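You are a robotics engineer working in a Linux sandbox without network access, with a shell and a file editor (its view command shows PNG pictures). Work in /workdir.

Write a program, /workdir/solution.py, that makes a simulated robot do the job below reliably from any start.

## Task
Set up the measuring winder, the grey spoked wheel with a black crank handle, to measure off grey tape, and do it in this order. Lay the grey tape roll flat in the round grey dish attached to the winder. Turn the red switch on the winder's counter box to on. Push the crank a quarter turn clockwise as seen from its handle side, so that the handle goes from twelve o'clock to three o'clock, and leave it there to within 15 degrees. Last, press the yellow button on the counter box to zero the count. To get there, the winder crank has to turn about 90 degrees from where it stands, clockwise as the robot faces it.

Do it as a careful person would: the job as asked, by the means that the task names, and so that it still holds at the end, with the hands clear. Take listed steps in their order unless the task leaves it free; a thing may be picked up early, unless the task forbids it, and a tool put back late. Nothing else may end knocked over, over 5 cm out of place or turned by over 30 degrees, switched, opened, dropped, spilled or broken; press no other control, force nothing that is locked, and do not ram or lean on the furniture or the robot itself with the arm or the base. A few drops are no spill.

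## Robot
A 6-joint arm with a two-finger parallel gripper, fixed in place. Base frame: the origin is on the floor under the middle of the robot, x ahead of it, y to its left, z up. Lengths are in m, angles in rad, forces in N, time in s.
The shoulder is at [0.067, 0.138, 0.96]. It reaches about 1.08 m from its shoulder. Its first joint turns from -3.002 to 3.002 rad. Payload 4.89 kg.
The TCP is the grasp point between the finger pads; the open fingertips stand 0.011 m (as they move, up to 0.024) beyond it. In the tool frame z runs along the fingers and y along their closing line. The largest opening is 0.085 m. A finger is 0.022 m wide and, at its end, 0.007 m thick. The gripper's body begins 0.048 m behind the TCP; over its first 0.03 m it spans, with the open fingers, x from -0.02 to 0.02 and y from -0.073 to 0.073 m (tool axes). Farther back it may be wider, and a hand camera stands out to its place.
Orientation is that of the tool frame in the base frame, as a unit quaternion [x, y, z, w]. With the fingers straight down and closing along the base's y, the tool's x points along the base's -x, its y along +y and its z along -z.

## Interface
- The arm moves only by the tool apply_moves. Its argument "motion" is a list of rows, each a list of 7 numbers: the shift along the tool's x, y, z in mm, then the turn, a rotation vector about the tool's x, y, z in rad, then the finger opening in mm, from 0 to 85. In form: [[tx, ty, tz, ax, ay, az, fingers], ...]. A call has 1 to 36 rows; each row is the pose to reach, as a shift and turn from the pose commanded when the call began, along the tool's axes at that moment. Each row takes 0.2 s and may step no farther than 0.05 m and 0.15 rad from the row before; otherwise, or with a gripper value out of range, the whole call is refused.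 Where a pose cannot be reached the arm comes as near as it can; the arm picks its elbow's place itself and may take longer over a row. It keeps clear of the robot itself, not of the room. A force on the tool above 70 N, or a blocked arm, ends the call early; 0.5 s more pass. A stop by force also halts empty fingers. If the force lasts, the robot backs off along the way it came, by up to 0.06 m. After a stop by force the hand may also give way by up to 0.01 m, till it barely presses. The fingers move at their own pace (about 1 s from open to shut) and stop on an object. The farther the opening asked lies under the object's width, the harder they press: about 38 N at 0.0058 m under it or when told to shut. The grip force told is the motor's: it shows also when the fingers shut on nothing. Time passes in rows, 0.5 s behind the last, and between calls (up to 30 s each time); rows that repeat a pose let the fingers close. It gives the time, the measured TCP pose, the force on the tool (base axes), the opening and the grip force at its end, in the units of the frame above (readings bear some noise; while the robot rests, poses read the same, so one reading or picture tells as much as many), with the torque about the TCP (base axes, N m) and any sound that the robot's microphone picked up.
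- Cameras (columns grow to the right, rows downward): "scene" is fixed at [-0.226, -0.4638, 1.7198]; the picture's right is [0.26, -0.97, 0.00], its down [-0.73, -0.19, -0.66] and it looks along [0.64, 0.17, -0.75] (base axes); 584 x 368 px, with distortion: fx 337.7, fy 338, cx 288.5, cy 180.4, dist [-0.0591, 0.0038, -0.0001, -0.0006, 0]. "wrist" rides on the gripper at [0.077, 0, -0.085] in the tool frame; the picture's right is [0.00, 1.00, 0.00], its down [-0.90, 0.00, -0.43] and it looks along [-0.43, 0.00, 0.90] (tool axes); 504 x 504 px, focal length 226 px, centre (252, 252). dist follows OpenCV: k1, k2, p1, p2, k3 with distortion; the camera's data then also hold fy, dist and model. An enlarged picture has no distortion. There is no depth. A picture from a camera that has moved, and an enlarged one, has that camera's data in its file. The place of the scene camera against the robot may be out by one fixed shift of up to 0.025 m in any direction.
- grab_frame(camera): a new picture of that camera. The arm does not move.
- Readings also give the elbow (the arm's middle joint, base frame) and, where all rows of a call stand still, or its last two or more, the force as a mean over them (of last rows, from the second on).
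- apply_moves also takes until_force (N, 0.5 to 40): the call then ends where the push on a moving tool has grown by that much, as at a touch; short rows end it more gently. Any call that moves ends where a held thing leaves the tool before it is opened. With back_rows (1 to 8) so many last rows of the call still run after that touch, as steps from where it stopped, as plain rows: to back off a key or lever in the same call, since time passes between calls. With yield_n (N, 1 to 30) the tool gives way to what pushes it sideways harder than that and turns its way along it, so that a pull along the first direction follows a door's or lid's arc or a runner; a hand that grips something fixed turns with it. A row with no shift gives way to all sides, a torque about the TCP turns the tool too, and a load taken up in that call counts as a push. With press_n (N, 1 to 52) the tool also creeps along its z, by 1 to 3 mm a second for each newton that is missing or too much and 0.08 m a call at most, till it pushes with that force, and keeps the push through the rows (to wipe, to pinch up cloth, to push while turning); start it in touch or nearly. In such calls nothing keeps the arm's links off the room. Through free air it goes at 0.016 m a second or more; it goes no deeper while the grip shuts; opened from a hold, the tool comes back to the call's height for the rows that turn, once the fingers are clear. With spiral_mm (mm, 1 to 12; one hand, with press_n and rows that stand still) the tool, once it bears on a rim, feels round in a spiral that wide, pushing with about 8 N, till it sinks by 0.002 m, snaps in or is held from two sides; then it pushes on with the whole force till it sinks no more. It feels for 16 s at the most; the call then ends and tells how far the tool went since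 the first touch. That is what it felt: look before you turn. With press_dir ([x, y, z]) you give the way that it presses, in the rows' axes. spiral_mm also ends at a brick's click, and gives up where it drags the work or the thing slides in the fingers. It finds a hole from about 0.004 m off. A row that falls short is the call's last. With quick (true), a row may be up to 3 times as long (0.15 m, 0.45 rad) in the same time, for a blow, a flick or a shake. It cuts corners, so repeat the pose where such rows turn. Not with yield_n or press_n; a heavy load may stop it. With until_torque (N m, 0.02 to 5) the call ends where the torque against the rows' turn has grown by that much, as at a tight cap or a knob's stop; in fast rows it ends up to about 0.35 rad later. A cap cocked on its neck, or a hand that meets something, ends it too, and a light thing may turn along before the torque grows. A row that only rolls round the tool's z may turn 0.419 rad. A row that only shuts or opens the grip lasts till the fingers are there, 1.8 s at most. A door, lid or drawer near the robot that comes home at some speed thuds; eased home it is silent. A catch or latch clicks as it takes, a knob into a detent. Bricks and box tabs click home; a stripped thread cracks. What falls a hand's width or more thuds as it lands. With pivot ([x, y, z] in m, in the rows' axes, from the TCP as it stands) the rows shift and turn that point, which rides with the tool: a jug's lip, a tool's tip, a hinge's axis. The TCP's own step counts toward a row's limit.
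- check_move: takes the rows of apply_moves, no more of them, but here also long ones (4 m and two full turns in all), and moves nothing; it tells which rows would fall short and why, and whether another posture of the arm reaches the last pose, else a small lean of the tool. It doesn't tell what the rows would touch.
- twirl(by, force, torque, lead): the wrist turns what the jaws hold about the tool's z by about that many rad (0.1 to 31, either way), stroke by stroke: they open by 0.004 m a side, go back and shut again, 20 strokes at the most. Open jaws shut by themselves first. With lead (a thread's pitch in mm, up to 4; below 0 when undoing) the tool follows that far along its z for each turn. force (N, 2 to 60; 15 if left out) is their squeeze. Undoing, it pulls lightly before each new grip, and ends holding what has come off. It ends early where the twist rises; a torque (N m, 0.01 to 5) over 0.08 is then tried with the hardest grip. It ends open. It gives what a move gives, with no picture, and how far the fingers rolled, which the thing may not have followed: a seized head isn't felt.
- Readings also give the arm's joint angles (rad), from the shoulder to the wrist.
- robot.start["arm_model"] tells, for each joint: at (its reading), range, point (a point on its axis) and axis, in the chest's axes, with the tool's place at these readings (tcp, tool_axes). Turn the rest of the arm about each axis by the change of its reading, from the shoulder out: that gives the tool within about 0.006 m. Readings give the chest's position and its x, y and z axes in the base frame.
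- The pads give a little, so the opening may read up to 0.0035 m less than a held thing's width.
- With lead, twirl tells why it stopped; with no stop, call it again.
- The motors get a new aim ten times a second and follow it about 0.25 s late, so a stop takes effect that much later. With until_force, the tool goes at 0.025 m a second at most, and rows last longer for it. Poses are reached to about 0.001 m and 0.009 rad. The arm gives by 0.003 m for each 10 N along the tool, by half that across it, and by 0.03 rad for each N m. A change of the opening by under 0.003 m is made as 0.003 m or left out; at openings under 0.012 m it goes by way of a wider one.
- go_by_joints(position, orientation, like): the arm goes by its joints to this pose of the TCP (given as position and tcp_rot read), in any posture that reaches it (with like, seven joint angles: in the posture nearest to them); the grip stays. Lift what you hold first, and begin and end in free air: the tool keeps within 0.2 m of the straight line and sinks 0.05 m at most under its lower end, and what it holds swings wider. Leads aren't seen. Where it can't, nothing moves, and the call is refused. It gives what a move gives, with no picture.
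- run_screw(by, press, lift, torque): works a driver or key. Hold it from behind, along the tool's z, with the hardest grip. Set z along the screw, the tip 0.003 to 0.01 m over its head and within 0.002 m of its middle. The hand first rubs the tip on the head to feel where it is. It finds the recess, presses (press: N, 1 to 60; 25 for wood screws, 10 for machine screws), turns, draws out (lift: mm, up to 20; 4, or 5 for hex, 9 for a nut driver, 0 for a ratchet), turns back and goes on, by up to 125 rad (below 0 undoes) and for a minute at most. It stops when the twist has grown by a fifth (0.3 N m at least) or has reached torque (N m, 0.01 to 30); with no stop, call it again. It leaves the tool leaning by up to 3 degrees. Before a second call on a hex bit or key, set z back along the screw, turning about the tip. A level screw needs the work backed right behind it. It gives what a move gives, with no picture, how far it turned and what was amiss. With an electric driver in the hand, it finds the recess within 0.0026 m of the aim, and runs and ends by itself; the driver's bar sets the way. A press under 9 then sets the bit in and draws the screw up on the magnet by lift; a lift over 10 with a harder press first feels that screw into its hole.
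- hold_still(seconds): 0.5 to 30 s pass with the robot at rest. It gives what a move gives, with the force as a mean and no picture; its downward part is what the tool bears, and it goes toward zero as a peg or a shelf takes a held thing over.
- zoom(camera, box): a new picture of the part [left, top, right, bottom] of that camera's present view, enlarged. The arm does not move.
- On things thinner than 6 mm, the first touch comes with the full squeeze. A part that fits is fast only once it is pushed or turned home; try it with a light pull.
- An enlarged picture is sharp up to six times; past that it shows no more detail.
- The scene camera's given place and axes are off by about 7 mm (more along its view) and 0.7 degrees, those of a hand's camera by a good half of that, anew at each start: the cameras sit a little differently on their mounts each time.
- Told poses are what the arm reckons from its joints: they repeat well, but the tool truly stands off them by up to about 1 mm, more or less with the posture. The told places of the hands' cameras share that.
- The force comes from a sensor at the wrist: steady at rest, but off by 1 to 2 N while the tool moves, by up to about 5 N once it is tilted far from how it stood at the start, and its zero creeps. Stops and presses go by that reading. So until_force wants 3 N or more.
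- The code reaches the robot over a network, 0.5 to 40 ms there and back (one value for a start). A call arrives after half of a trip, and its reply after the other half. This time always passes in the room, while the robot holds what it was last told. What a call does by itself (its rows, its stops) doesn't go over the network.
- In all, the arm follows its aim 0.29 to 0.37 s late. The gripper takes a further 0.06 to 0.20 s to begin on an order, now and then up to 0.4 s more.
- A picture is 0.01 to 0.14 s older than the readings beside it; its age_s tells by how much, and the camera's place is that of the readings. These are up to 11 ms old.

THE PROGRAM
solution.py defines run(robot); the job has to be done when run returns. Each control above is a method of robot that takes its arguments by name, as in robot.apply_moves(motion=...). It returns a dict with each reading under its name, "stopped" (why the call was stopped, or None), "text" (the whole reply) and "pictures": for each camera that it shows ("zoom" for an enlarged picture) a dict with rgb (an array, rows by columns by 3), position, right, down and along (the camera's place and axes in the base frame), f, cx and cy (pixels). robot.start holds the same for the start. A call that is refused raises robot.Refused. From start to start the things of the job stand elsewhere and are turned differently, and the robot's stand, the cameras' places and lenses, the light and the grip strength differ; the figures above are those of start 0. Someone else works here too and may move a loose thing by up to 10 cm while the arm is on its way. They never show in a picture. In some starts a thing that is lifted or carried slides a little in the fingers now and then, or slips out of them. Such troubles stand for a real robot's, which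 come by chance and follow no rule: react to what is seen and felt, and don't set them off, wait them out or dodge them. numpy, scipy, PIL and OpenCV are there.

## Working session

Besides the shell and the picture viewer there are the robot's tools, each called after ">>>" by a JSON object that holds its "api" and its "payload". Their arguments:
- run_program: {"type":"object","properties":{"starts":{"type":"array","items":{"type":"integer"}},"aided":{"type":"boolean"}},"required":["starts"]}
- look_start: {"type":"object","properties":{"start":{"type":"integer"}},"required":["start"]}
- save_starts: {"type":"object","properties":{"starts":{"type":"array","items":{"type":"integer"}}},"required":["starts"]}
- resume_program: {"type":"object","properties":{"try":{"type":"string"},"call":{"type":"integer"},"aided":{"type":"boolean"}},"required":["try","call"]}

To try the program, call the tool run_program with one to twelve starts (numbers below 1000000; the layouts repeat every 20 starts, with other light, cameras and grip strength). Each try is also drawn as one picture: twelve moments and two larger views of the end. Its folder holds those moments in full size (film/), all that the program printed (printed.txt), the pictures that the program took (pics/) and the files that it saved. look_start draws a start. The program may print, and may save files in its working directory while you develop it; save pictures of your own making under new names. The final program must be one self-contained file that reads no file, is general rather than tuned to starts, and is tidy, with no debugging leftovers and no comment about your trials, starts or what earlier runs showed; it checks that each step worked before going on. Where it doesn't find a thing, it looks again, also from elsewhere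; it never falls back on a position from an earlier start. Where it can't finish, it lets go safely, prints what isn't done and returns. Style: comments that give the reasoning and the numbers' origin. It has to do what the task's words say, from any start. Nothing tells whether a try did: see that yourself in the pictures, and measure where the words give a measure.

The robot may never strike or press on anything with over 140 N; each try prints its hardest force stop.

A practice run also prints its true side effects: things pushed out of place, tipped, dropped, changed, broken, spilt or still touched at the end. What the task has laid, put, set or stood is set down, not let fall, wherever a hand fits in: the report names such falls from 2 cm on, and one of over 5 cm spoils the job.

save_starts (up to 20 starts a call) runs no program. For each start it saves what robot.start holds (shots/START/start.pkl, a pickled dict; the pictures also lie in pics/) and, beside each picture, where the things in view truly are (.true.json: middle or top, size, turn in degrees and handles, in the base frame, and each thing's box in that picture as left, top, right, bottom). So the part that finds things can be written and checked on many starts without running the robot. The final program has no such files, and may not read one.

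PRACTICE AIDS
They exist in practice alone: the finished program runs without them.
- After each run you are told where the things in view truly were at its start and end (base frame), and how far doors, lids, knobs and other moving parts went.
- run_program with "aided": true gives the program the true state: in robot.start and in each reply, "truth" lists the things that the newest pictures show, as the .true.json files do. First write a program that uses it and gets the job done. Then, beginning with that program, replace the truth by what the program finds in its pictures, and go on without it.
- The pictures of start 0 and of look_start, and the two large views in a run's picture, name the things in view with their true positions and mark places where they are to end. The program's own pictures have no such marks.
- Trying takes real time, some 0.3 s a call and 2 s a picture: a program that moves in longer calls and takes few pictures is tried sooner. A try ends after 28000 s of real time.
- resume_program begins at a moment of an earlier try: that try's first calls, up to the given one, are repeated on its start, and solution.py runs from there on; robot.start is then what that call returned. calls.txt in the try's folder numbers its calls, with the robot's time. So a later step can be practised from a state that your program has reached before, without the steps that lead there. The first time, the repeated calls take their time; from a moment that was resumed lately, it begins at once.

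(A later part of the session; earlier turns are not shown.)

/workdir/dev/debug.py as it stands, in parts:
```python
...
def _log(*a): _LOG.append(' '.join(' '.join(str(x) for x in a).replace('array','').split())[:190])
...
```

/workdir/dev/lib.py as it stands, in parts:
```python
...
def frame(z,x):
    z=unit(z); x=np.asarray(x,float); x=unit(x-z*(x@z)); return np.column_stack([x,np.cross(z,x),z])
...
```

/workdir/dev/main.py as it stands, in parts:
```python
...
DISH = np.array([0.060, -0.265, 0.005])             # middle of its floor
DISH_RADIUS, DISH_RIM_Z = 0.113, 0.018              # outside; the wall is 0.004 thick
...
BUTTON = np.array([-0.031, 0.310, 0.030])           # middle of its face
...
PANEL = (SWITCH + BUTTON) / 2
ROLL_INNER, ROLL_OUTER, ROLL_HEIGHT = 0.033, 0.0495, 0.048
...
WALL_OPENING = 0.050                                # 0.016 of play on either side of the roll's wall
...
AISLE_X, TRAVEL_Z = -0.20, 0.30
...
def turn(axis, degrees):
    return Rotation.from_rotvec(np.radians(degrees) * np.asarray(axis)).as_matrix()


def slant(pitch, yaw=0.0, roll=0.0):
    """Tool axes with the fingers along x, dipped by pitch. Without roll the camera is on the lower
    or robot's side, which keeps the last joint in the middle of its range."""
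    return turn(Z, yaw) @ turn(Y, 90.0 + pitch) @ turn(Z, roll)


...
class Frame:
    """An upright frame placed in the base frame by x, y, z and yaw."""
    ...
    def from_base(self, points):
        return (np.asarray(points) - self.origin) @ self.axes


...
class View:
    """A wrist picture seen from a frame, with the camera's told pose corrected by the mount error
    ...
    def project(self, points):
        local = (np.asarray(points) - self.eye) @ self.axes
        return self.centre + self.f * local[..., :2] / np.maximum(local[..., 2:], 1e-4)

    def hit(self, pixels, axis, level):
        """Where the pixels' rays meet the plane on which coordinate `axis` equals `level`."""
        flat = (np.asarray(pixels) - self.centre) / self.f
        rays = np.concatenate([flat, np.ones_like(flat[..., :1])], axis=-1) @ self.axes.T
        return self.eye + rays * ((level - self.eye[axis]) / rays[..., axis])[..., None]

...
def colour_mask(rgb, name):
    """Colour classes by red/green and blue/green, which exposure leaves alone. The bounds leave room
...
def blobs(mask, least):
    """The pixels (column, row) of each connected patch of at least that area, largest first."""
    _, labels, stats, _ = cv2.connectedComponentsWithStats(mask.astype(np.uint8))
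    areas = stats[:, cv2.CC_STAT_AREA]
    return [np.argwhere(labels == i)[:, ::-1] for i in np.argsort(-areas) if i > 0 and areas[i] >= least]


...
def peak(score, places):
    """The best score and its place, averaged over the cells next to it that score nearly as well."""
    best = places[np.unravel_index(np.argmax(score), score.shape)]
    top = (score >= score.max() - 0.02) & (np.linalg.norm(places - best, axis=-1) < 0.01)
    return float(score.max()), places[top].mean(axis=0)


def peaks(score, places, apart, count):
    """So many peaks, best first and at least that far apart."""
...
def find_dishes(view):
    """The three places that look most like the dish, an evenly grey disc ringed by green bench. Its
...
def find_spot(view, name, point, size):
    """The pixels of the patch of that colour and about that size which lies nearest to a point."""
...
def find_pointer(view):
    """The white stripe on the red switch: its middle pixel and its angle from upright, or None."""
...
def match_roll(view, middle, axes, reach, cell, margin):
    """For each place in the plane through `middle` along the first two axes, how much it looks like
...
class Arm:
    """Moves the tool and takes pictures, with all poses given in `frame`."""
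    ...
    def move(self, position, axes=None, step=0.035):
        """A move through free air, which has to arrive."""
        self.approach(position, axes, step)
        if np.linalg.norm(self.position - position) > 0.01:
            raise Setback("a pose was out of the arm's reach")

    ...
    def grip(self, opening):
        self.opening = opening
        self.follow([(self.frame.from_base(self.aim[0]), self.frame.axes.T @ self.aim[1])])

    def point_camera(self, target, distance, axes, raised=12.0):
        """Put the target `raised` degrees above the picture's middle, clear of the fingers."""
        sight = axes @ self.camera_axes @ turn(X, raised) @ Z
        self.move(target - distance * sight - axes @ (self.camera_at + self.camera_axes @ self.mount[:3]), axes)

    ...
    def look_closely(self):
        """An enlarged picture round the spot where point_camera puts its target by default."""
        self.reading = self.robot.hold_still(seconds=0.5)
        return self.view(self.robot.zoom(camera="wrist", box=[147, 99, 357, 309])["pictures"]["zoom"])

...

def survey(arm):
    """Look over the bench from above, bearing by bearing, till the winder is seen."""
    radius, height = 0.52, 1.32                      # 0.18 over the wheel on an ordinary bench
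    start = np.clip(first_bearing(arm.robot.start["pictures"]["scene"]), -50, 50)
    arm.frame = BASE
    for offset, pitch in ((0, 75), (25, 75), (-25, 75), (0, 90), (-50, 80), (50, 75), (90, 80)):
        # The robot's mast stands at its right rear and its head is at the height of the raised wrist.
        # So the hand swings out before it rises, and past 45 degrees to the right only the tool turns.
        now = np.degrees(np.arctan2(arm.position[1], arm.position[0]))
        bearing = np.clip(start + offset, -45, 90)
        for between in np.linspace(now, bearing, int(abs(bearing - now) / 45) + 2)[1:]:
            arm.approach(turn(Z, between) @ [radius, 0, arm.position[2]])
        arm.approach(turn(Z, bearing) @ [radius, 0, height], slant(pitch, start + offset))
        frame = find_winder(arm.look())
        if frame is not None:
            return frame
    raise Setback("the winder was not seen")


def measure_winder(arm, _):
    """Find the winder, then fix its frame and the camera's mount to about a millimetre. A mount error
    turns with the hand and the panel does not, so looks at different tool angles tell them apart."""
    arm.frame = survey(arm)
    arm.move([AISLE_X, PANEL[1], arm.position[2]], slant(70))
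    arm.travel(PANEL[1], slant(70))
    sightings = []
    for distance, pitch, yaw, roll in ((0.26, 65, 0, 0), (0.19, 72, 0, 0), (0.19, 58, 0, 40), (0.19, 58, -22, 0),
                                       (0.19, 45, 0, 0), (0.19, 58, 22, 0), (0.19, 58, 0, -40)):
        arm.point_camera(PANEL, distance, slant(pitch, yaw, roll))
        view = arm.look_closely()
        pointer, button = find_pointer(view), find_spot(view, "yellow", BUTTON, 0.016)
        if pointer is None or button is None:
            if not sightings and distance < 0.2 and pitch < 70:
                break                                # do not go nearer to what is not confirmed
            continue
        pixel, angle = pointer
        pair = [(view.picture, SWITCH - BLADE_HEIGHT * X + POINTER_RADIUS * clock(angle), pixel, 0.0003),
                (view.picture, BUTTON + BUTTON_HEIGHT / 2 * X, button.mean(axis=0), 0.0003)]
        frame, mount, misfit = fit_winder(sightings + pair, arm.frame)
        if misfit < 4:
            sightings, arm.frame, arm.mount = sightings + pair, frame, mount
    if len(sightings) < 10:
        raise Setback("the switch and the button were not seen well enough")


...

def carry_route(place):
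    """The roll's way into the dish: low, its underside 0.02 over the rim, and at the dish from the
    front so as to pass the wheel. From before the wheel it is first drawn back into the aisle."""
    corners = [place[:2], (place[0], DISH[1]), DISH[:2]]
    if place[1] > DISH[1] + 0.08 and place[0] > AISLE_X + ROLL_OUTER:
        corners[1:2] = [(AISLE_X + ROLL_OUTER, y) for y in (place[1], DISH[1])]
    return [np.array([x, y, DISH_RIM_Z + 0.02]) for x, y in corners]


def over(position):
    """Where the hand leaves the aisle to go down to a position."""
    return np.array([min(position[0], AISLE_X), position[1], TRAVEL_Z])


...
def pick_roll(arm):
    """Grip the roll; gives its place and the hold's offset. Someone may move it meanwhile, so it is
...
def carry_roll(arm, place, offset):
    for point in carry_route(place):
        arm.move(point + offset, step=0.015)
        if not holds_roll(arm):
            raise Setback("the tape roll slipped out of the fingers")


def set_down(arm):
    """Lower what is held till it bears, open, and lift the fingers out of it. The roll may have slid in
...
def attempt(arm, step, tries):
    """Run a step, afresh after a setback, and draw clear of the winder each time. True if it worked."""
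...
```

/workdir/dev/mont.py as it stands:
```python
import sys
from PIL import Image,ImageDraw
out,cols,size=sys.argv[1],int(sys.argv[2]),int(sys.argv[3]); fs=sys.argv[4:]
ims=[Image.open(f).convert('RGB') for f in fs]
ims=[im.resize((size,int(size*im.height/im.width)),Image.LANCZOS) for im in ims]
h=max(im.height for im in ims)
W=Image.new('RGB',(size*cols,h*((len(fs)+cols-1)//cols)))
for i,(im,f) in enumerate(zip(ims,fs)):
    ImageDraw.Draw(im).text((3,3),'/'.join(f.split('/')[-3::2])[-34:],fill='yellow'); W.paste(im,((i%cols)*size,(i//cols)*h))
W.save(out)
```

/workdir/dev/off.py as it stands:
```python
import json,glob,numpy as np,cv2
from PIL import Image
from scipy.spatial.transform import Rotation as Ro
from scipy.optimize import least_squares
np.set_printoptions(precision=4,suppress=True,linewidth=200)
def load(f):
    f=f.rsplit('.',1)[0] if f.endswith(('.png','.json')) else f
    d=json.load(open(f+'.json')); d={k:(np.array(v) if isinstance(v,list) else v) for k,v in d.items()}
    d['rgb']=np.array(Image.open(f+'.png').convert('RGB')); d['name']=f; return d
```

View /workdir/runs/016_start9/film.png

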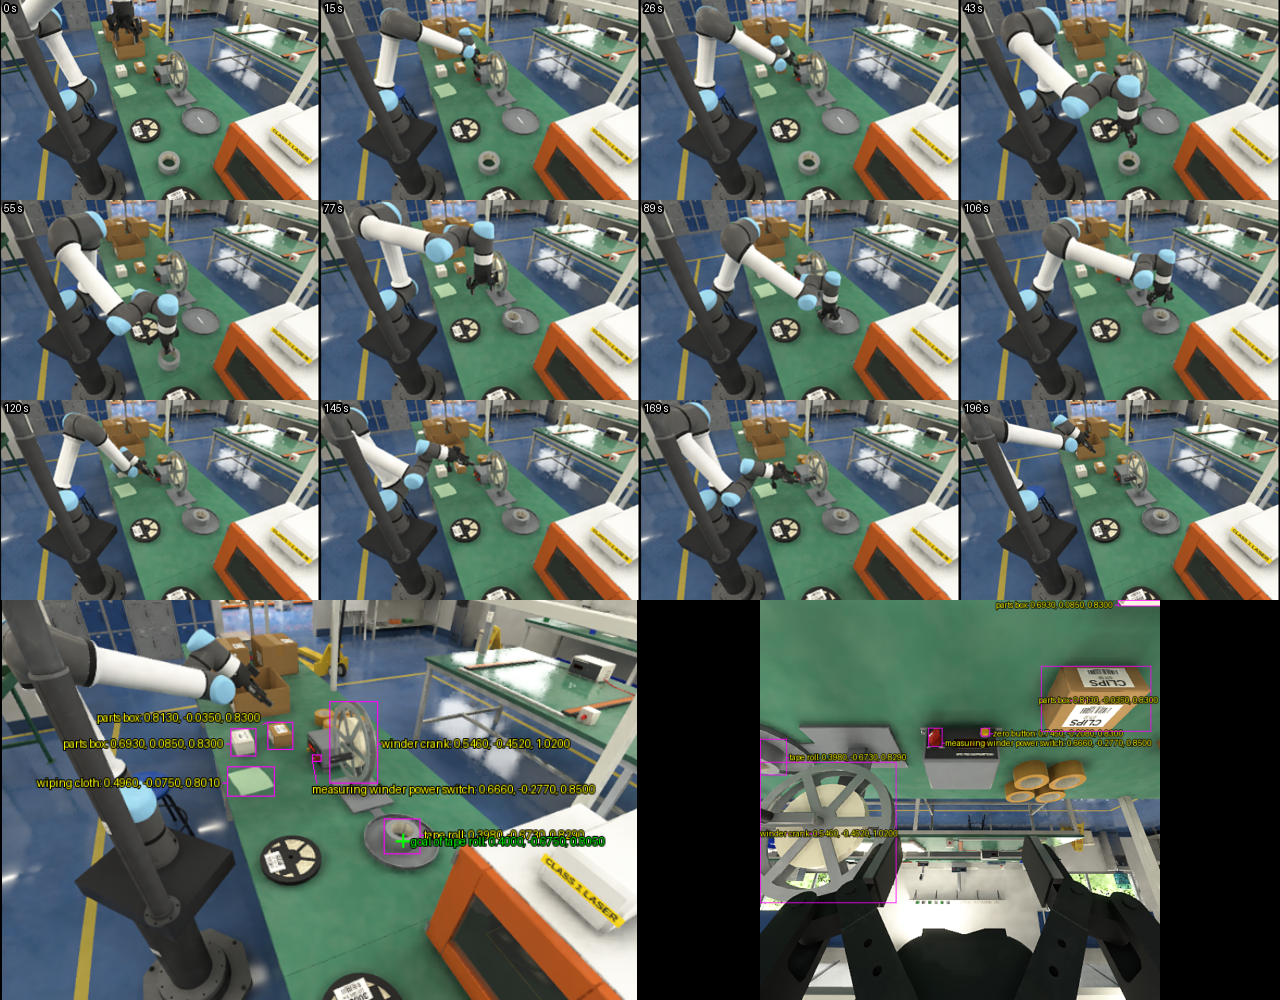

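```bash
cd /workdir && head -20 runs/016_start17/log.txt | cut -c1-140; python3 dev/mont.py /tmp/m.png 3 500 $(ls runs/016_start17/pics/*_wrist.png | sed -n 2,4p); cat > /tmp/t.py <<'EOF'
import sys; sys.path.insert(0,'/workdir/dev')
from off import *
import main as M
for f in sorted(glob.glob('/workdir/runs/016_start17/pics/*_wrist.png'))[1:4]:
    p=load(f); v=M.View(p,M.BASE,np.zeros(6))
    print(f,M.find_dishes(v))
    for name in ('red','yellow'):
        print(name,[(len(b), v.hit(b.mean(0),2,0.84).round(3)) for b in M.blobs(M.colour_mask(v.rgb,name),1) if len(b)<400][:8])
EOF
python3 /tmp/t.py
```

```text
1 apply 1.9 [ 484.5 -189. 1328.5] F [-0.3 -0.1 0.7] M [-0.01 -0.07 0.04] w 0.0851 0.1
2 apply 3.4 [ 484.3 -189.2 1319.6] F [ 0.2 -0.2 0.2] M [0.02 0.01 0.05] w 0.0851 0.1
3 hold_ 4.4 [ 484.3 -189.2 1319.7] F [ 0.2 -0.1 0.3] M [0. 0.01 0.05] w 0.0851 0.0
>> find_winder None
5 apply 7.2 [ 518.7 33.1 1320.2] F [-0.2 0.1 0.4] M [-0.01 -0.03 0.04] w 0.0851 0.0
6 apply 8.7 [ 519. 33. 1320.] F [-0.4 -1.2 0.2] M [ 0.14 -0.05 0.08] w 0.0851 0.1
7 hold_ 9.7 [ 519.1 32.9 1319.8] F [-0.2 -1.1 0.3] M [ 0.13 -0.02 0.07] w 0.0851 0.1
>> find_winder None
9 apply 12.6 [ 486.2 -183.3 1320.2] F [ 0. -0.3 -0.4] M [ 0.02 -0.01 0.03] w 0.0851 0.0
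10 apply 14.7 [ 367.9 -368.2 1320.3] F [ 0. -0.9 0.5] M [0.08 0.02 0.09] w 0.0851 0.0
11 apply 16.9 [ 368. -366.6 1320.3] F [-0.1 0.4 0.2] M [-0.07 -0.02 0.01] w 0.0851 0.1
12 hold_ 18.0 [ 368. -366.6 1320.2] F [0. 0.2 0.1] M [-0.03 -0.01 0.03] w 0.0851 0.0
>> fit_winder (([ 0.5138, -0.4801, 0.8003, -45.6736]), ([-0. , -0. , -0. , -0. , 0.0001, 0.0001]), 0.13)
>> find_winder [ 0.5138 -0.4801 0.8003 -45.6736]
14 apply 21.2 [-200.5 257.2 519.3] F [-0.2 -0.8 -0.1] M [ 0.13 -0.07 0.05] w 0.0851 0.0
15 apply 23.3 [-198.8 257.6 300.2] F [ 0.4 0.2 -0.4] M [-0.02 0.01 0.07] w 0.0851 0.0
16 apply 25.0 [-87.3 257.4 198.8] F [0.7 0.1 0.2] M [-0. 0.06 0.03] w 0.0851 0.1
17 hold_ 26.0 [-87.3 257.4 198.8] F [0.8 0.1 0.1] M [0.01 0.06 0.03] w 0.0851 0.0
>> find_pointer -35.0
>> fit_winder (([ 0.5117, -0.4793, 0.7989, -45.3106]), ([-0., -0., 0., 0., 0., 0.]), 0.0)
/workdir/runs/016_start17/pics/004_wrist.png [array([ 0.8374, -0.3908,  0.745 ])]
red [(106, array([ 0.64 , -0.314,  0.84 ])), (30, array([7.237, 0.875, 0.84 ]))]
yellow [(232, array([1.947, 0.322, 0.84 ])), (211, array([1.95 , 0.491, 0.84 ])), (180, array([ 0.992, -0.163,  0.84 ])), (70, array([ 2.504, -0.524,  0.84 ])), (42, array([ 1.048, -0.262,  0.84 ])), (33, array([ 1.052, -0.302,  0.84 ])), (21, array([ 1.108, -0.299,  0.84 ])), (20, array([ 0.705, -0.236,  0.84 ]))]
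/workdir/runs/016_start17/pics/009_wrist.png [array([ 0.8332, -0.4467,  0.745 ])]
red [(154, array([ 0.636, -0.317,  0.84 ])), (5, array([3.425, 2.098, 0.84 ])), (1, array([3.421, 2.197, 0.84 ])), (1, array([3.526, 2.087, 0.84 ])), (1, array([3.475, 2.082, 0.84 ]))]
yellow [(199, array([ 0.99 , -0.151,  0.84 ])), (111, array([1.92 , 0.429, 0.84 ])), (62, array([ 1.048, -0.296,  0.84 ])), (43, array([2.319, 0.468, 0.84 ])), (36, array([ 1.025, -0.211,  0.84 ])), (34, array([ 0.702, -0.231,  0.84 ])), (26, array([ 1.041, -0.249,  0.84 ])), (17, array([ 1.104, -0.298,  0.84 ]))]
/workdir/runs/016_start17/pics/016_wrist.png [array([ 0.3648, -0.7005,  0.82  ])]
red [(132, array([ 0.643, -0.312,  0.84 ])), (3, array([ 1.644, -2.463,  0.84 ])), (2, array([ 1.614, -1.393,  0.84 ])), (2, array([ 1.66 , -2.447,  0.84 ])), (1, array([ 1.58 , -1.362,  0.84 ])), (1, array([ 1.65 , -2.504,  0.84 ]))]
yellow [(250, array([ 0.991, -0.352,  0.84 ])), (79, array([ 1.053, -0.265,  0.84 ])), (57, array([ 1.054, -0.305,  0.84 ])), (48, array([ 1.12 , -0.299,  0.84 ])), (36, array([ 1.137, -0.224,  0.84 ])), (25, array([ 0.706, -0.242,  0.84 ])), (5, array([ 1.106, -0.219,  0.84 ])), (4, array([ 0.762, -0.042,  0.84 ]))]
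```

View /tmp/m.png

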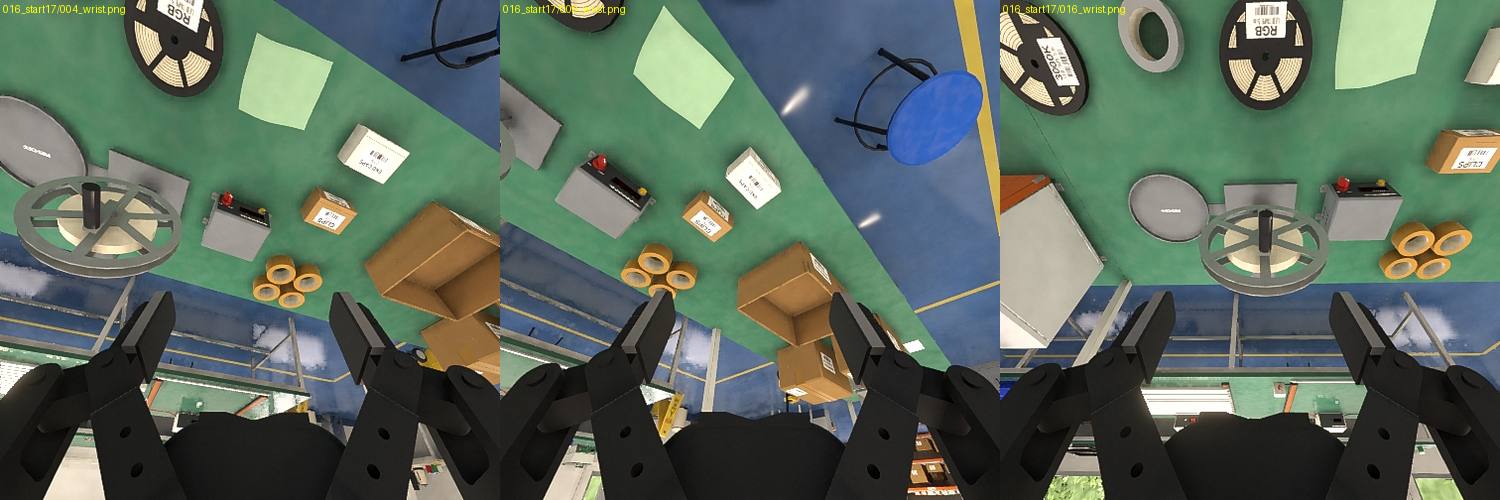

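```bash
cd /workdir && python3 - <<'EOF'
s=open('dev/main.py').read()
s=s.replace('''def survey(arm):
    """Look over the bench from above, bearing by bearing, till the winder is seen."""''','''def survey(arm, retries):
    """Look over the bench from above, bearing by bearing, till the winder is seen. Each retry begins
    with another view, so that a misleading one is not trusted twice."""''')
s=s.replace('''    for offset, pitch in ((0, 75), (25, 75), (-25, 75), (0, 90), (-50, 80), (50, 75), (90, 80)):
''','''    views = [(0, 75), (-25, 75), (25, 75), (0, 90), (-50, 80), (50, 75), (90, 80)]
    for offset, pitch in views[retries:] + views[:retries]:
''')
s=s.replace("def measure_winder(arm, _):","def measure_winder(arm, retries):").replace("arm.frame = survey(arm)","arm.frame = survey(arm, retries)")
open('dev/main.py','w').write(s)
EOF
cat > dev/scen2.py <<'EOF'

# ---- scenario: put the roll at awkward places, then recover
def _run(robot):
    global choose_hold
    arm=Arm(robot); attempt(arm,measure_winder,3)
    real=choose_hold
    for tx,ty in ((-0.345,-0.46),(-0.35,-0.37),(-0.085,-0.125),(-0.12,-0.05),(-0.03,-0.51),(-0.16,-0.53),(-0.14,0.0)):
        tgt=np.array([tx,ty,0.0])
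        def misplace(arm,_):
            global choose_hold
            hold=real(arm,tgt); choose_hold=lambda a,p:hold
            try:
                place,offset=pick_roll(arm); carry_roll(arm,place,offset)
                for p in carry_route(tgt)[::-1]: arm.move(p+offset,step=0.015)
            finally:
                choose_hold=real; set_down(arm)
        attempt(arm,misplace,3)
        t=robot.grab_frame(camera='scene')['truth']
        for q in t:
            if q['name']=='tape roll' and abs(arm.frame.from_base(q['centre'])[1]+0.2)<0.4: print('SCEN',tx,ty,arm.frame.from_base(q['centre']).round(3),q.get('tilt')); _log('SCEN',arm.frame.from_base(q['centre']).round(3),q.get('tilt'))
        print(attempt(arm,lay_roll,3))
EOF
cat dev/main.py dev/debug.py dev/scen2.py > solution.py
```

```text
(no output)
```

>>> {"api": "run_program", "payload": {"starts": [9], "aided": true}}

```text
start 9: the program ran to its end; ended at 734 s after 488 calls; force stops 0; side effects: none; picture: runs/017_start9/film.png
truly, at the start (base frame, m): tape roll middle [0.042, -0.598, 0.824], turned 24.0 degrees; pay-off dish top [0.4, -0.675, 0.805], turned -135.0 degrees; measuring winder power switch middle [0.666, -0.277, 0.85], turned to 0.0 degrees (shut 0.0, open 70.0); winder crank middle [0.548, -0.449, 1.024], turned to 0.0 degrees (shut 0.0, open 360.0)
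truly, at the end (base frame, m): tape roll middle [0.399, -0.673, 0.829], turned 9.0 degrees; pay-off dish top [0.4, -0.675, 0.805], turned -135.0 degrees; measuring winder power switch middle [0.666, -0.277, 0.85], turned to 0.0 degrees (shut 0.0, open 70.0); winder crank middle [0.548, -0.449, 1.024], turned to 0.0 degrees (shut 0.0, open 360.0); zero button middle [0.745, -0.208, 0.83], slid to -0.0 (shut 0.0, open 0.004); tape reel middle [0.197, -0.397, 0.808], turned -135.0 degrees
truly, parts that move: measuring winder power switch turns from 0 (shut) to 70 (open) degrees: 0 at the start, 0 to 0 on the way, 0 at the end; winder crank turns from 0 (shut) to 360 (open) degrees: 0 at the start, 0 to 0 on the way, 0 at the end; zero button slides from 0 (shut) to 4 (open) mm: -0 at the start, -0 to -0 on the way, -0 at the end; laser marker door turns from 0 (shut) to 110 (open) degrees: 0 at the start, 0 to 0 on the way, 0 at the end
SCEN -0.345 -0.46 [-0.348 -0.458  0.025] 0
True
SCEN -0.35 -0.37 [-0.351 -0.369  0.025] 0
True
SCEN -0.085 -0.125 [-0.086 -0.125  0.025] 0
True
SCEN -0.12 -0.05 [-0.121 -0.05   0.025] 0
True
SCEN -0.03 -0.51 [-0.037 -0.493  0.025] 0
True
SCEN -0.16 -0.53 [-0.162 -0.529  0.025] 0
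True
SCEN -0.14 0.0 [-0.141 -0.     0.025] 0
Setback: the hand was stopped (stopped in row 14: the held thing left the tool; the commanded pose is now the measured one).
Setback: the hand was stopped (stopped in row 1: the held thing left the tool; the commanded pose is now the measured one).
True
frame [  0.5445  -0.4445   0.7992 -45.014 ] mount [-1.7 -3.3 -6.   5.6 -1.5  3. ] fmax 8.1
```

```bash
cd /workdir && grep -n -E "choose_hold|SCEN|joints|out of reach" runs/017_start9/log.txt | cut -c1-150; python3 - <<'EOF'
import re
L=open('/workdir/runs/017_start9/log.txt').read().split('\n')
import numpy as np
for i,l in enumerate(L):
    m=re.search(r'F \[([^\]]*)\]',l)
    if m and np.linalg.norm([float(x) for x in m.group(1).split()])>3.5: print(i+1,l[:150])
EOF
tail -92 runs/017_start9/log.txt | cut -c1-160
```

```text
39:>> choose_hold (([0. , 0.041, 0.045]), ([-0.21, 0. , -0.98]))
65:SCEN [-0.348 -0.458 0.025] 0
69:>> choose_hold (([0. , 0.041, 0.045]), ([-0.21, 0. , -0.98]))
94:>> choose_hold (([0. , 0.041, 0.045]), ([-0.21, 0. , -0.98]))
120:SCEN [-0.351 -0.369 0.025] 0
124:>> choose_hold (([0. , 0.041, 0.045]), ([-0.21, 0. , -0.98]))
149:>> choose_hold (([-0.041, 0. , 0.045]), ([ 0., 0., -1.]))
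178:SCEN [-0.086 -0.125 0.025] 0
182:>> choose_hold (([-0.041, 0. , 0.045]), ([ 0., 0., -1.]))
208:>> choose_hold (([-0.041, 0. , 0.045]), ([ 0., 0., -1.]))
237:SCEN [-0.121 -0.05 0.025] 0
241:>> choose_hold (([-0.041, 0. , 0.045]), ([ 0., 0., -1.]))
267:>> choose_hold (([0. , 0.041, 0.045]), ([ 0., 0., -1.]))
295:SCEN [-0.037 -0.493 0.025] 0
302:>> choose_hold (([-0.041, 0. , 0.045]), ([ 0., -0., -1.]))
327:>> choose_hold (([-0.041, 0. , 0.045]), ([ 0., -0., -1.]))
353:SCEN [-0.162 -0.529 0.025] 0
357:>> choose_hold (([-0.041, 0. , 0.045]), ([ 0., -0., -1.]))
382:>> choose_hold (([-0.041, 0. , 0.045]), ([ 0., 0., -1.]))
411:SCEN [-0.141 -0. 0.025] 0
415:>> choose_hold (([-0.041, 0. , 0.045]), ([ 0., 0., -1.]))
440:>> choose_hold (([-0.041, 0. , 0.045]), ([ 0., 0., -1.]))
463:>> choose_hold (([-0.041, 0. , 0.045]), ([ 0., 0., -1.]))
488:joints [-1.87 -0.18 0. 0.85 1.13 1.47 -2.32] [-0.33 0.83 0. 2.31 3.25 1.95 1.05]
288 289 apply 427.5 [ -30.1 -465.3 82. ] F [-0.4 7.6 -3. ] M [ 0.03 -0.08 0.04] w 0.0196 37.0
398 apply 597.0 [ 15.2 -268.6 54.5] F [-0.2 0.2 -0.3] M [-0.03 -0. 0. ] w 0.0156 36.9
399 apply 598.1 [ 15.3 -268.7 82.5] F [-0.1 0.2 -1.8] M [-0.02 0.04 0. ] w 0.0156 36.7
400 apply 599.0 [ 15.8 -264.4 83.3] F [-0.5 -0.8 -1.3] M [ 0.12 -0.04 -0.02] w 0.0156 36.8
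401 apply 599.9 [ 18.9 -265.5 83.6] F [-0.1 -0.2 -1.3] M [ 0.03 0.04 -0.01] w 0.0156 37.0
402 apply 600.8 [ 19.1 -264.4 82.1] F [-0.1 -0.6 -1.5] M [ 0.08 0.04 -0.01] w 0.0156 36.8
403 apply 604.5 [-191.8 -265.7 83.5] F [-0.3 -0.1 -1.2] M [0.04 0. 0.01] w 0.0152 36.5
404 apply 608.8 [-193. -0.3 83.5] F [-0.1 -0.1 -1.1] M [0.06 0.03 0. ] w 0.0152 36.4
405 apply 609.7 [-181.1 0.4 83.2] F [-0.4 -0.1 -1.3] M [ 0.02 -0.02 0. ] w 0.0152 36.8
406 apply 614.4 [-180.9 0.3 49.6] F [ 0.5 0.5 -0.1] M [-0.06 0.09 -0.01] w 0.0152 36.8 {'stopped': "stopped in row 21: the force on the tool changed by as much 
407 apply 615.9 [-180.9 0.3 49.6] F [0. 0. 0.] M [ 0.01 0.02 -0.01] w 0.0504 0.1
408 apply 617.8 [-180.9 0.3 160.2] F [-0.4 -0.5 -0.4] M [ 0.09 -0.02 -0.01] w 0.0504 0.1
409 apply 618.9 [-181.1 0.3 189.6] F [-0.6 -0. -0.9] M [ 0.01 -0.06 0. ] w 0.0504 0.1
410 apply 619.8 [-199.1 -0.2 189.6] F [-0.4 -0.1 0.1] M [ 0.03 -0.01 0. ] w 0.0504 0.1
411 apply 621.3 [-199.4 -0.1 300.4] F [-0.4 -0.2 -0.2] M [ 0.04 -0.02 -0.01] w 0.0504 0.1
SCEN [-0.141 -0. 0.025] 0
413 apply 624.8 [-199. -265.5 299.6] F [-0.1 -0.3 -1. ] M [ 0.05 0.01 -0.02] w 0.0853 0.1
414 hold_ 625.8 [-199. -265. 299.8] F [-0.4 -0.4 -1. ] M [ 0.07 -0.03 -0.02] w 0.0853 0.1
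>> find_roll (([-0.1409, 0.0002, -0. ]), ([ 0.4451, -0.3447, 0.7992]))
>> choose_hold (([-0.041, 0. , 0.045]), ([ 0., 0., -1.]))
417 apply 630.0 [-200.2 0.5 300.4] F [-0.4 -0. -0.6] M [ 0.01 -0.04 -0.01] w 0.0853 0.1
418 apply 631.3 [-181.6 0.3 205.1] F [-0.1 0.4 -0.7] M [-0.04 -0. 0. ] w 0.0853 0.0
419 apply 632.4 [-182.8 0.5 164.9] F [-0. 0.4 -0.1] M [-0.03 0.01 0.01] w 0.0853 0.1
420 hold_ 633.5 [-182.7 0.5 165.1] F [-0.1 0.4 -0.4] M [-0.04 -0.01 0. ] w 0.0853 0.1
>> find_roll (([-0.1416, -0.0002, -0. ]), ([ 0.4442, -0.3444, 0.7992]))
422 apply 634.7 [-182.3 -0.2 104.8] F [-0.4 -0.1 -0.3] M [ 0.03 -0.04 0. ] w 0.0853 0.1
423 hold_ 635.7 [-182.4 -0.1 104.8] F [-0.9 -0.2 0. ] M [ 0.04 -0.11 0. ] w 0.0853 0.0
>> find_roll (([-0.1418, -0.0007, -0. ]), ([ 0.4438, -0.3447, 0.7992]))
425 apply 637.4 [-182.4 -0.1 104.8] F [-0.8 -0.4 -0.1] M [ 0.06 -0.09 0. ] w 0.0504 0.1
426 apply 638.3 [-183. -1.1 95.4] F [-0.4 0.3 -0.6] M [-0.03 -0.06 0. ] w 0.0504 0.1
427 apply 641.6 [-183.1 -0.2 44.8] F [-0.1 -0.4 0.3] M [0.04 0.01 0.01] w 0.0504 0.1
428 apply 643.3 [-183.1 -0.3 44.8] F [-0.1 -0.3 0.6] M [ 0.05 -0.05 0.03] w 0.0156 36.9
429 apply 644.6 [-183.2 -0.3 83.1] F [-0.5 -0.4 -1.5] M [ 0.07 -0.01 -0.01] w 0.0156 37.0
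430 apply 645.5 [-192.2 -0.9 82.5] F [ 0.1 0.1 -1. ] M [-0. 0.06 -0.02] w 0.0156 36.7
431 apply 649.8 [-190.9 -264.9 83.3] F [-0.8 0.1 -1. ] M [-0.02 -0.05 0. ] w 0.0156 37.1
432 apply 653.1 [ 2.8 -264.2 83.2] F [-0.1 -0.4 -0.5] M [ 0.07 0. -0.01] w 0.0 28.9 {'stopped': 'stopped in row 14: the held thing left the tool; the commanded 
433 apply 654.6 [ 3. -264.2 83. ] F [-0.4 -0.2 -0.4] M [ 0.04 -0.05 -0.01] w 0.05 0.0
434 apply 656.1 [ 3.2 -264.1 159.8] F [-0.1 -0.7 -0.9] M [ 0.11 0.01 -0.02] w 0.05 0.0
435 apply 657.2 [ 3.2 -264.2 189.6] F [-0.3 -0. -0.7] M [ 0.01 -0.02 -0.02] w 0.05 0.0
436 apply 659.1 [-200.2 -263.6 189.9] F [-0.6 -0.1 -0.5] M [ 0.04 -0.06 -0.01] w 0.05 0.0
437 apply 660.6 [-199.6 -263.9 300. ] F [-0.6 0.4 -0.5] M [-0.06 -0.05 -0.01] w 0.05 0.0
438 apply 664.1 [-200. -265.3 300. ] F [-0.6 -0.2 -0.5] M [ 0.04 -0.04 -0.03] w 0.0853 0.1
439 hold_ 665.1 [-199.7 -265.3 300. ] F [-0.8 -0.1 -0.8] M [ 0.03 -0.08 -0.03] w 0.0853 0.2
>> find_roll (([ 0.0033, -0.2655, 0.016 ]), ([ 0.3591, -0.6345, 0.8152]))
>> choose_hold (([-0.041, 0. , 0.045]), ([ 0., 0., -1.]))
442 apply 669.3 [-200.1 -265.8 300.2] F [-0.5 -0.2 -0.9] M [ 0.04 -0.05 -0.02] w 0.0853 0.0
443 apply 671.2 [ -37.7 -264.8 220.6] F [-0.7 -0.3 -0.5] M [ 0.04 -0.08 0. ] w 0.0853 0.0
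444 apply 672.3 [ -37.9 -265.7 181.3] F [-0. 0.3 -0.3] M [-0.03 -0. 0. ] w 0.0853 0.0
445 hold_ 673.3 [ -37.9 -265.6 181.4] F [ 0.2 0.4 -0.3] M [-0.04 0.04 0. ] w 0.0853 0.0
>> find_roll (([ 0.0123, -0.265 , 0.005 ]), ([ 0.3658, -0.6405, 0.8042]))
447 apply 674.8 [ -29.3 -265.1 110.1] F [ 0.2 -0.2 -0.3] M [0.05 0.05 0. ] w 0.0853 0.0
448 hold_ 675.8 [ -29.3 -265.2 110.2] F [-0.2 -0.4 -0.2] M [ 0.08 -0.01 0. ] w 0.0853 0.0
>> find_roll (([ 0.0126, -0.2652, 0.005 ]), ([ 0.3659, -0.6409, 0.8042]))
450 apply 677.5 [ -29.3 -265.2 110.2] F [ 0.5 -0.1 -0.2] M [ 0.02 0.09 -0.01] w 0.05 0.1
451 apply 678.4 [ -28.3 -265.5 100.4] F [ 0.1 0.1 -0.4] M [0.01 0.03 0. ] w 0.05 0.1
452 apply 681.7 [ -28.7 -265.2 49. ] F [-0.2 -0.2 -0.5] M [ 0.05 -0.01 -0.01] w 0.05 0.1
453 apply 683.2 [ -28.7 -265.2 49. ] F [ 0. -0.1 0.1] M [0.01 0.06 0. ] w 0.0159 36.5
454 apply 684.5 [ -28.8 -264.9 82.7] F [-0.4 -0.4 -0.8] M [ 0.06 -0.02 -0.02] w 0.0156 0.1
455 apply 684.9 [ -28.8 -264.9 82.7] F [-0.3 0.1 -0.8] M [-0.01 -0.01 -0.02] w 0.0 27.5 {'stopped': 'stopped in row 1: the held thing left the tool; the command
456 apply 686.4 [ -28.8 -264.9 82.7] F [-0.4 -0.1 -0.6] M [ 0.02 -0.02 -0.02] w 0.05 0.0
457 apply 687.9 [ -28.6 -265.2 160. ] F [-0.8 0.5 -1. ] M [-0.06 -0.09 -0.02] w 0.05 0.0
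458 apply 689.0 [ -28.6 -265.2 190.1] F [-0.3 -0.6 -0.7] M [ 0.08 -0.01 -0.02] w 0.05 0.0
459 apply 690.8 [-200.2 -265. 190.2] F [-0.2 0.2 -0.2] M [-0.02 -0.01 -0.01] w 0.05 0.1
460 apply 692.3 [-199.7 -265.1 300.5] F [-0.4 -0. -0.7] M [ 0.01 -0.04 -0.02] w 0.05 0.0
461 apply 695.8 [-199.9 -264.6 300.2] F [-0.4 0.1 -0.5] M [ 0. -0.01 -0.01] w 0.0848 0.1
462 hold_ 696.8 [-199.8 -264.6 300.1] F [-0.5 -0.2 -0.2] M [ 0.04 -0.04 -0.02] w 0.0848 0.0
>> find_roll (([ 0.0155, -0.2689, 0.01 ]), ([ 0.3653, -0.6455, 0.8092]))
>> choose_hold (([-0.041, 0. , 0.045]), ([ 0., 0., -1.]))
465 apply 701.0 [-200.8 -269. 299.5] F [-0.6 -0. -0.5] M [ 0.02 -0.05 -0.01] w 0.0848 0.1
466 apply 702.9 [ -24.9 -268.8 214. ] F [-0.3 0.1 -0.7] M [-0.01 -0.01 -0.01] w 0.0848 0.0
467 apply 704.0 [ -25.7 -268.9 175.8] F [-0.1 -0.3 -0.1] M [ 0.05 -0.01 -0.01] w 0.0848 0.1
468 hold_ 705.0 [ -25.7 -268.8 175.4] F [-0.2 -0.4 -0.2] M [ 0.06 -0.02 -0.01] w 0.0848 0.1
>> find_roll (([ 0.0203, -0.2686, 0.005 ]), ([ 0.369 , -0.6487, 0.8042]))
470 apply 706.2 [ -20.9 -268.8 109.6] F [-0.6 -0.1 -0.4] M [ 0.04 -0.07 0. ] w 0.0848 0.0
471 hold_ 707.3 [ -20.8 -268.8 109.6] F [-0.6 -0.2 0. ] M [ 0.06 -0.07 0.01] w 0.0848 0.1
>> find_roll (([ 0.0205, -0.2679, 0.005 ]), ([ 0.3696, -0.6483, 0.8042]))
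473 apply 708.7 [ -20.8 -268.8 109.6] F [-0.6 0.1 -0.1] M [ 0.01 -0.05 0. ] w 0.05 0.1
474 apply 709.6 [ -21.1 -267.9 99.9] F [-0.8 -0. -0.4] M [ 0.01 -0.11 -0.02] w 0.05 0.1
475 apply 712.9 [ -21.2 -267.7 50.7] F [ 0. -0.4 -0.1] M [ 0.07 0.01 -0.01] w 0.05 0.0
476 apply 714.8 [ -21.2 -267.7 50.7] F [-0.1 -0.2 -0.2] M [0.04 0. 0.01] w 0.0152 36.5
477 apply 716.1 [ -20.9 -267.7 82.4] F [-0.6 -0.1 -1. ] M [ 0.02 -0.06 -0.01] w 0.0152 36.4
478 apply 717.0 [ -19.9 -265.1 83.4] F [-0.5 0.4 -1.5] M [-0.04 -0.03 -0.03] w 0.0152 36.4
479 apply 718.3 [ 18.3 -264.9 83.2] F [-0.2 -0.1 -1.3] M [ 0.02 0.01 -0.01] w 0.0152 37.2
480 apply 722.9 [ 18.5 -264.6 50.5] F [-0.6 0.1 0.9] M [-0.06 -0.06 -0.04] w 0.0152 37.0 {'stopped': "stopped in row 20: the force on the tool changed by as muc
481 apply 724.4 [ 18.4 -264.6 50.5] F [-0.5 -0.5 -0.1] M [ 0.09 -0.05 -0.02] w 0.0504 0.0
482 apply 726.3 [ 18.1 -265.1 159.9] F [-0. 0.1 -0.5] M [-0.01 0.01 -0.03] w 0.0504 0.0
483 apply 727.8 [ 18. -265.1 160. ] F [-0.5 -0.1 -0.6] M [ 0.03 -0.06 -0.03] w 0.0853 0.0
484 hold_ 728.8 [ 18. -265.1 160. ] F [ 0. 0. -0.1] M [-0. 0.01 -0.03] w 0.0853 0.0
>> find_roll (([ 0.058 , -0.2645, 0.005 ]), ([ 0.3985, -0.6724, 0.8042]))
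486 apply 730.1 [ 18. -265. 190.] F [-0.5 -0.1 -0.9] M [ 0.02 -0.06 -0.02] w 0.0853 0.0
487 apply 732.2 [-200.2 -264.1 190.6] F [-0.4 -0.6 -0.5] M [ 0.1 -0.04 0. ] w 0.0853 0.1
488 apply 733.7 [-199.8 -263.6 299.7] F [-0.4 -0.4 -1. ] M [ 0.04 -0.04 -0.03] w 0.0853 0.1
joints [-1.87 -0.18 0. 0.85 1.13 1.47 -2.32] [-0.33 0.83 0. 2.31 3.25 1.95 1.05]
```

View /workdir/runs/017_start9/film.png

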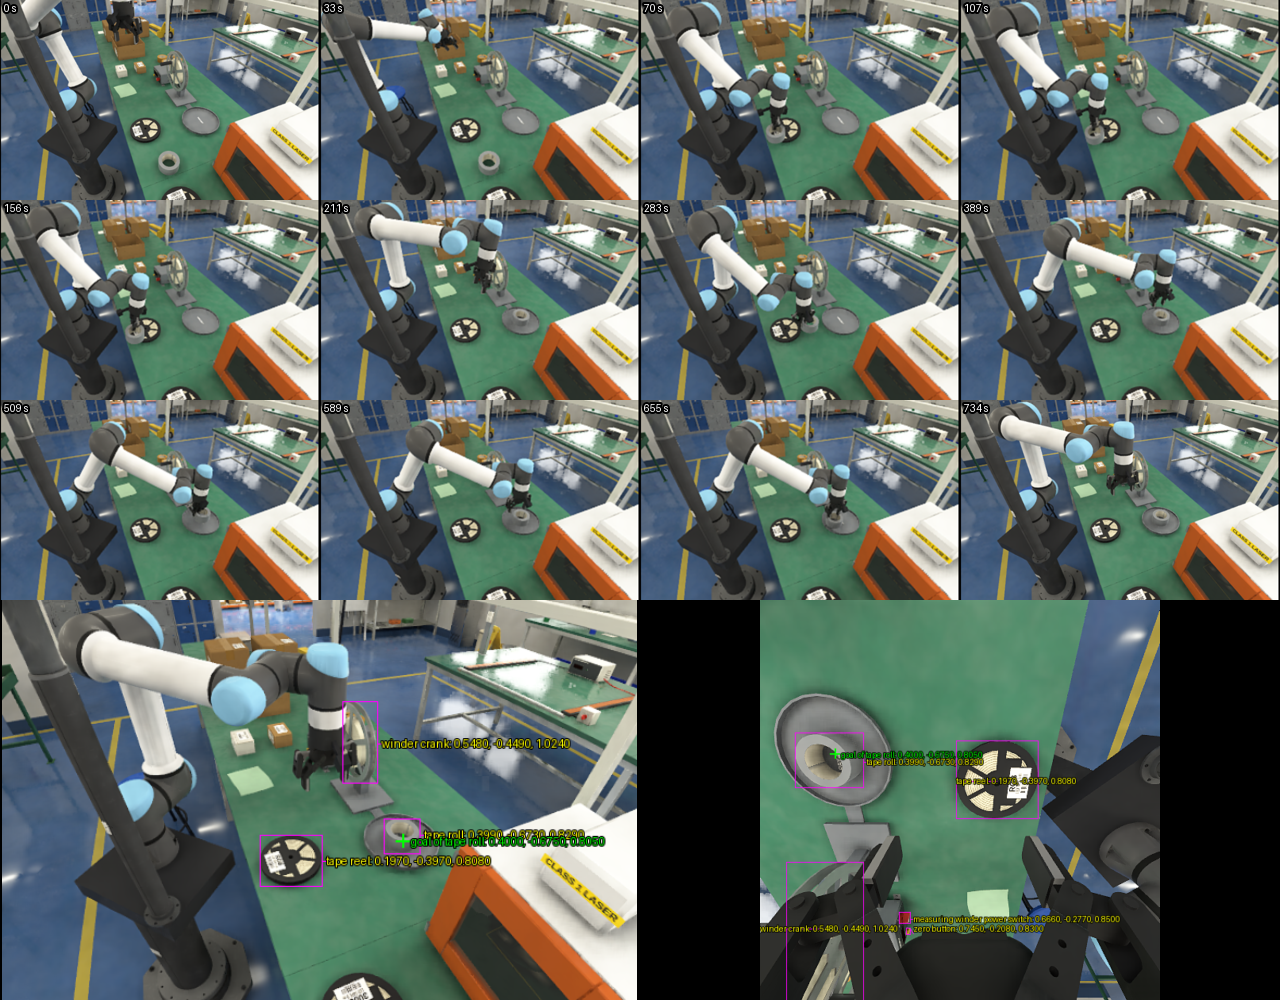

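```bash
cd /workdir && python3 - <<'EOF'
s=open('dev/main.py').read()
old=s[s.index('def carry_route(place):'):s.index('def over(position):')]
new='''def carry_route(place):
    """The roll's way into the dish: low, its underside 0.02 over the rim, and never along the bench's
    edge, so that a slip does no harm. From the wheel's side it goes round by the front of the dish."""
    front = AISLE_X + ROLL_OUTER
    corners = [place[:2]]
    if place[1] > DISH[1] + 0.08:
        if place[0] > front:
            corners.append((front, place[1]))
        corners.append((front, DISH[1]))
    return [np.array([x, y, DISH_RIM_Z + 0.02]) for x, y in corners + [DISH[:2]]]


'''
s=s.replace(old,new)
old=s[s.index('    for distance, pitch, yaw, roll in ((0.26'):s.index('        pixel, angle = pointer')]
new='''    looks = [(0.26, 65, 0, 0), (0.19, 72, 0, 0), (0.19, 58, 0, 40), (0.19, 58, -22, 0),
             (0.19, 45, 0, 0), (0.19, 58, 22, 0), (0.19, 58, 0, -40)]      # distance, pitch, yaw, roll
    for number, (distance, *angles) in enumerate(looks):
        if number == 2 and not sightings:
            break                                    # do not go lower at what is not confirmed
        arm.point_camera(PANEL, distance, slant(*angles))
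        view = arm.look_closely()
        pointer, button = find_pointer(view), find_spot(view, "yellow", BUTTON, 0.016)
        if pointer is None or button is None:
            continue
'''
s=s.replace(old,new)
s=s.replace('''    if len(sightings) < 10:
''','''    if len(sightings) < 2 * 5:                       # five looks of the seven are enough
''')
open('dev/main.py','w').write(s)
EOF
cat > dev/t_roll.py <<'EOF'
import sys,pickle,json,time,glob; sys.path.insert(0,'dev')
from off import *
import main as M
from main import *
from multiprocessing import Pool
cv2.setNumThreads(1)
def scores(view,near,reach):
    level = np.eye(3)
    lies = [(lift, level) for lift in (0.0, 0.005, 0.010, 0.016)]
    lies += [(0.001 * tilt - 0.002, turn(turn(Z, way) @ X, tilt)) for tilt in (12, 20) for way in range(0, 360, 45)]
    rough, places = match_roll(view, np.array([near[0], near[1], ROLL_HEIGHT + 0.005]), level, reach, 0.003, 0.005)
    out=[]
    for r, place in peaks(rough, places, ROLL_OUTER, 4):
        found=[]
        for lift, axes in lies:
            middle = view.hit(view.project(place), 2, ROLL_HEIGHT + lift)
            score, top = peak(*match_roll(view, middle, axes, 0.010, 0.001, 0.0025))
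            found.append((score - 0.03 * (axes is not level), top))
        sc,top=max(found,key=lambda i:i[0]); out.append(f'{r:.2f}/{sc:.2f}@({top[0]:.2f},{top[1]:.2f})')
    return out
def job(d):
    try: fit=json.load(open(d+'/fit.json'))
    except: return d,None
    fs=sorted(glob.glob(d+'/pics/*.png')); z=[i for i,f in enumerate(fs) if 'zoom' in f]
    if len(z)<7: return d,None
    v=View(load(fs[z[6]+1]),Frame(fit['pose']),np.array(fit['mount']))
    return d,*scores(v,v.hit(v.centre,2,0),0.45)
if __name__=='__main__':
    with Pool(2) as P:
        for r in P.map(job,sorted(sum((glob.glob(f'runs/{a}_start*') for a in sys.argv[1:]),[]))): print(*r)
EOF
python3 dev/t_roll.py 013 016 010
```

```text
runs/010_start14 0.99/0.98@(-0.20,-0.24) 0.55/0.48@(-0.31,-0.10) 0.50/0.49@(-0.28,-0.46) 0.49/0.47@(0.05,-0.15)
runs/010_start4 0.99/0.96@(-0.34,-0.45) 0.50/0.46@(-0.42,-0.18) 0.46/0.46@(-0.00,-0.00) 0.46/0.47@(0.04,-0.19)
runs/013_start0 0.99/0.99@(-0.25,-0.31) 0.51/0.53@(-0.31,-0.49) 0.50/0.43@(-0.29,-0.11) 0.47/0.45@(0.07,-0.30)
runs/013_start1 0.99/0.96@(-0.22,-0.14) 0.51/0.46@(-0.28,-0.37) 0.49/0.46@(0.06,-0.15) 0.48/0.44@(-0.25,-0.03)
runs/013_start10 0.99/0.98@(-0.22,-0.37) 0.47/0.48@(0.05,-0.15) 0.46/0.42@(0.05,0.15) 0.46/0.41@(-0.21,-0.55)
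runs/013_start2 0.98/0.97@(-0.11,-0.21) 0.54/0.49@(-0.27,-0.46) 0.52/0.48@(-0.31,-0.09) 0.50/0.46@(0.05,-0.15)
runs/013_start3 0.98/0.98@(-0.15,-0.26) 0.52/0.48@(-0.31,-0.00) 0.51/0.48@(-0.28,-0.38) 0.49/0.44@(-0.25,-0.03)
runs/013_start5 None
runs/013_start6 None
runs/013_start7 0.99/0.98@(-0.16,-0.36) 0.49/0.48@(-0.31,-0.18) 0.49/0.43@(-0.25,-0.15) 0.49/0.47@(-0.43,-0.18)
runs/013_start8 0.90/0.89@(-0.09,-0.40) 0.48/0.46@(0.05,0.15) 0.47/0.48@(0.04,-0.15) 0.46/0.46@(0.02,-0.19)
runs/013_start9 None
runs/016_start11 0.98/0.97@(-0.16,-0.14) 0.54/0.50@(-0.32,-0.51) 0.47/0.45@(0.06,-0.15) 0.46/0.45@(0.06,0.16)
runs/016_start12 0.97/0.96@(-0.35,-0.40) 0.56/0.49@(-0.28,-0.56) 0.52/0.45@(-0.25,-0.16) 0.50/0.47@(-0.31,-0.19)
runs/016_start13 0.67/0.66@(-0.03,-0.43) 0.50/0.42@(0.12,0.16) 0.48/0.45@(0.05,0.14) 0.47/0.46@(-0.43,-0.20)
runs/016_start15 1.00/0.99@(-0.36,-0.25) 0.48/0.43@(0.06,0.15) 0.47/0.47@(0.01,0.02) 0.46/0.46@(-0.43,-0.18)
runs/016_start16 0.99/0.98@(-0.25,-0.31) 0.51/0.47@(0.04,0.14) 0.46/0.46@(0.04,-0.16) 0.46/0.43@(-0.32,-0.15)
runs/016_start17 0.98/0.98@(-0.31,-0.20) 0.51/0.48@(-0.28,-0.39) 0.51/0.48@(-0.31,-0.03) 0.50/0.44@(-0.25,-0.45)
runs/016_start18 0.98/0.98@(-0.23,-0.28) 0.51/0.52@(-0.19,-0.49) 0.49/0.43@(-0.21,-0.57) 0.46/0.44@(0.06,0.16)
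runs/016_start19 1.00/0.96@(-0.34,-0.24) 0.54/0.48@(-0.27,-0.40) 0.49/0.47@(-0.30,-0.46) 0.48/0.45@(-0.30,-0.04)
runs/016_start5 0.98/0.97@(-0.22,-0.41) 0.51/0.47@(-0.31,-0.17) 0.51/0.46@(-0.28,-0.55) 0.48/0.44@(-0.25,-0.15)
runs/016_start6 0.99/0.97@(-0.12,-0.44) 0.48/0.43@(-0.25,-0.22) 0.48/0.49@(-0.31,-0.24) 0.47/0.43@(-0.25,-0.27)
runs/016_start9 0.99/0.98@(-0.25,-0.46) 0.49/0.46@(0.06,0.16) 0.47/0.46@(0.06,-0.15) 0.46/0.45@(0.00,0.00)
```

```bash
cd /workdir && cat > dev/scen3.py <<'EOF'

# ---- scenario: let the roll drop on a reel, then recover
def _run(robot):
    arm=Arm(robot); attempt(arm,measure_winder,3)
    reel=arm.frame.from_base([0.23,-0.435,0.8])
    for r,a in ((0.0,0),(0.075,0),(0.105,0),(0.11,-90),(0.10,90),(0.12,-125),(0.095,-40)):
        def misplace(arm,_):
            try:
                place,offset=pick_roll(arm)
                tgt=reel+r*turn(Z,a)@X; tgt[2]=DISH_RIM_Z+0.02
                arm.move(carry_route(place)[0]+offset,step=0.015)
                arm.move(tgt+offset,step=0.015)
            finally:
                arm.grip(WALL_OPENING); arm.move(arm.position+0.1*Z)
        attempt(arm,misplace,4)
        robot.hold_still(seconds=1); t=robot.grab_frame(camera='scene')['truth']
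        for q in t:
            if q['name'] in ('tape roll','tape reel') and abs(arm.frame.from_base(q['centre'])[1]+0.2)<0.3: print('SCEN',q['name'],r,a,arm.frame.from_base(q['centre']).round(3),q.get('tilt')); _log('SCEN',arm.frame.from_base(q['centre']).round(3),q.get('tilt'))
        print(attempt(arm,lay_roll,4))
EOF
cat dev/main.py dev/debug.py dev/scen3.py > solution.py
```

```text
(no output)
```

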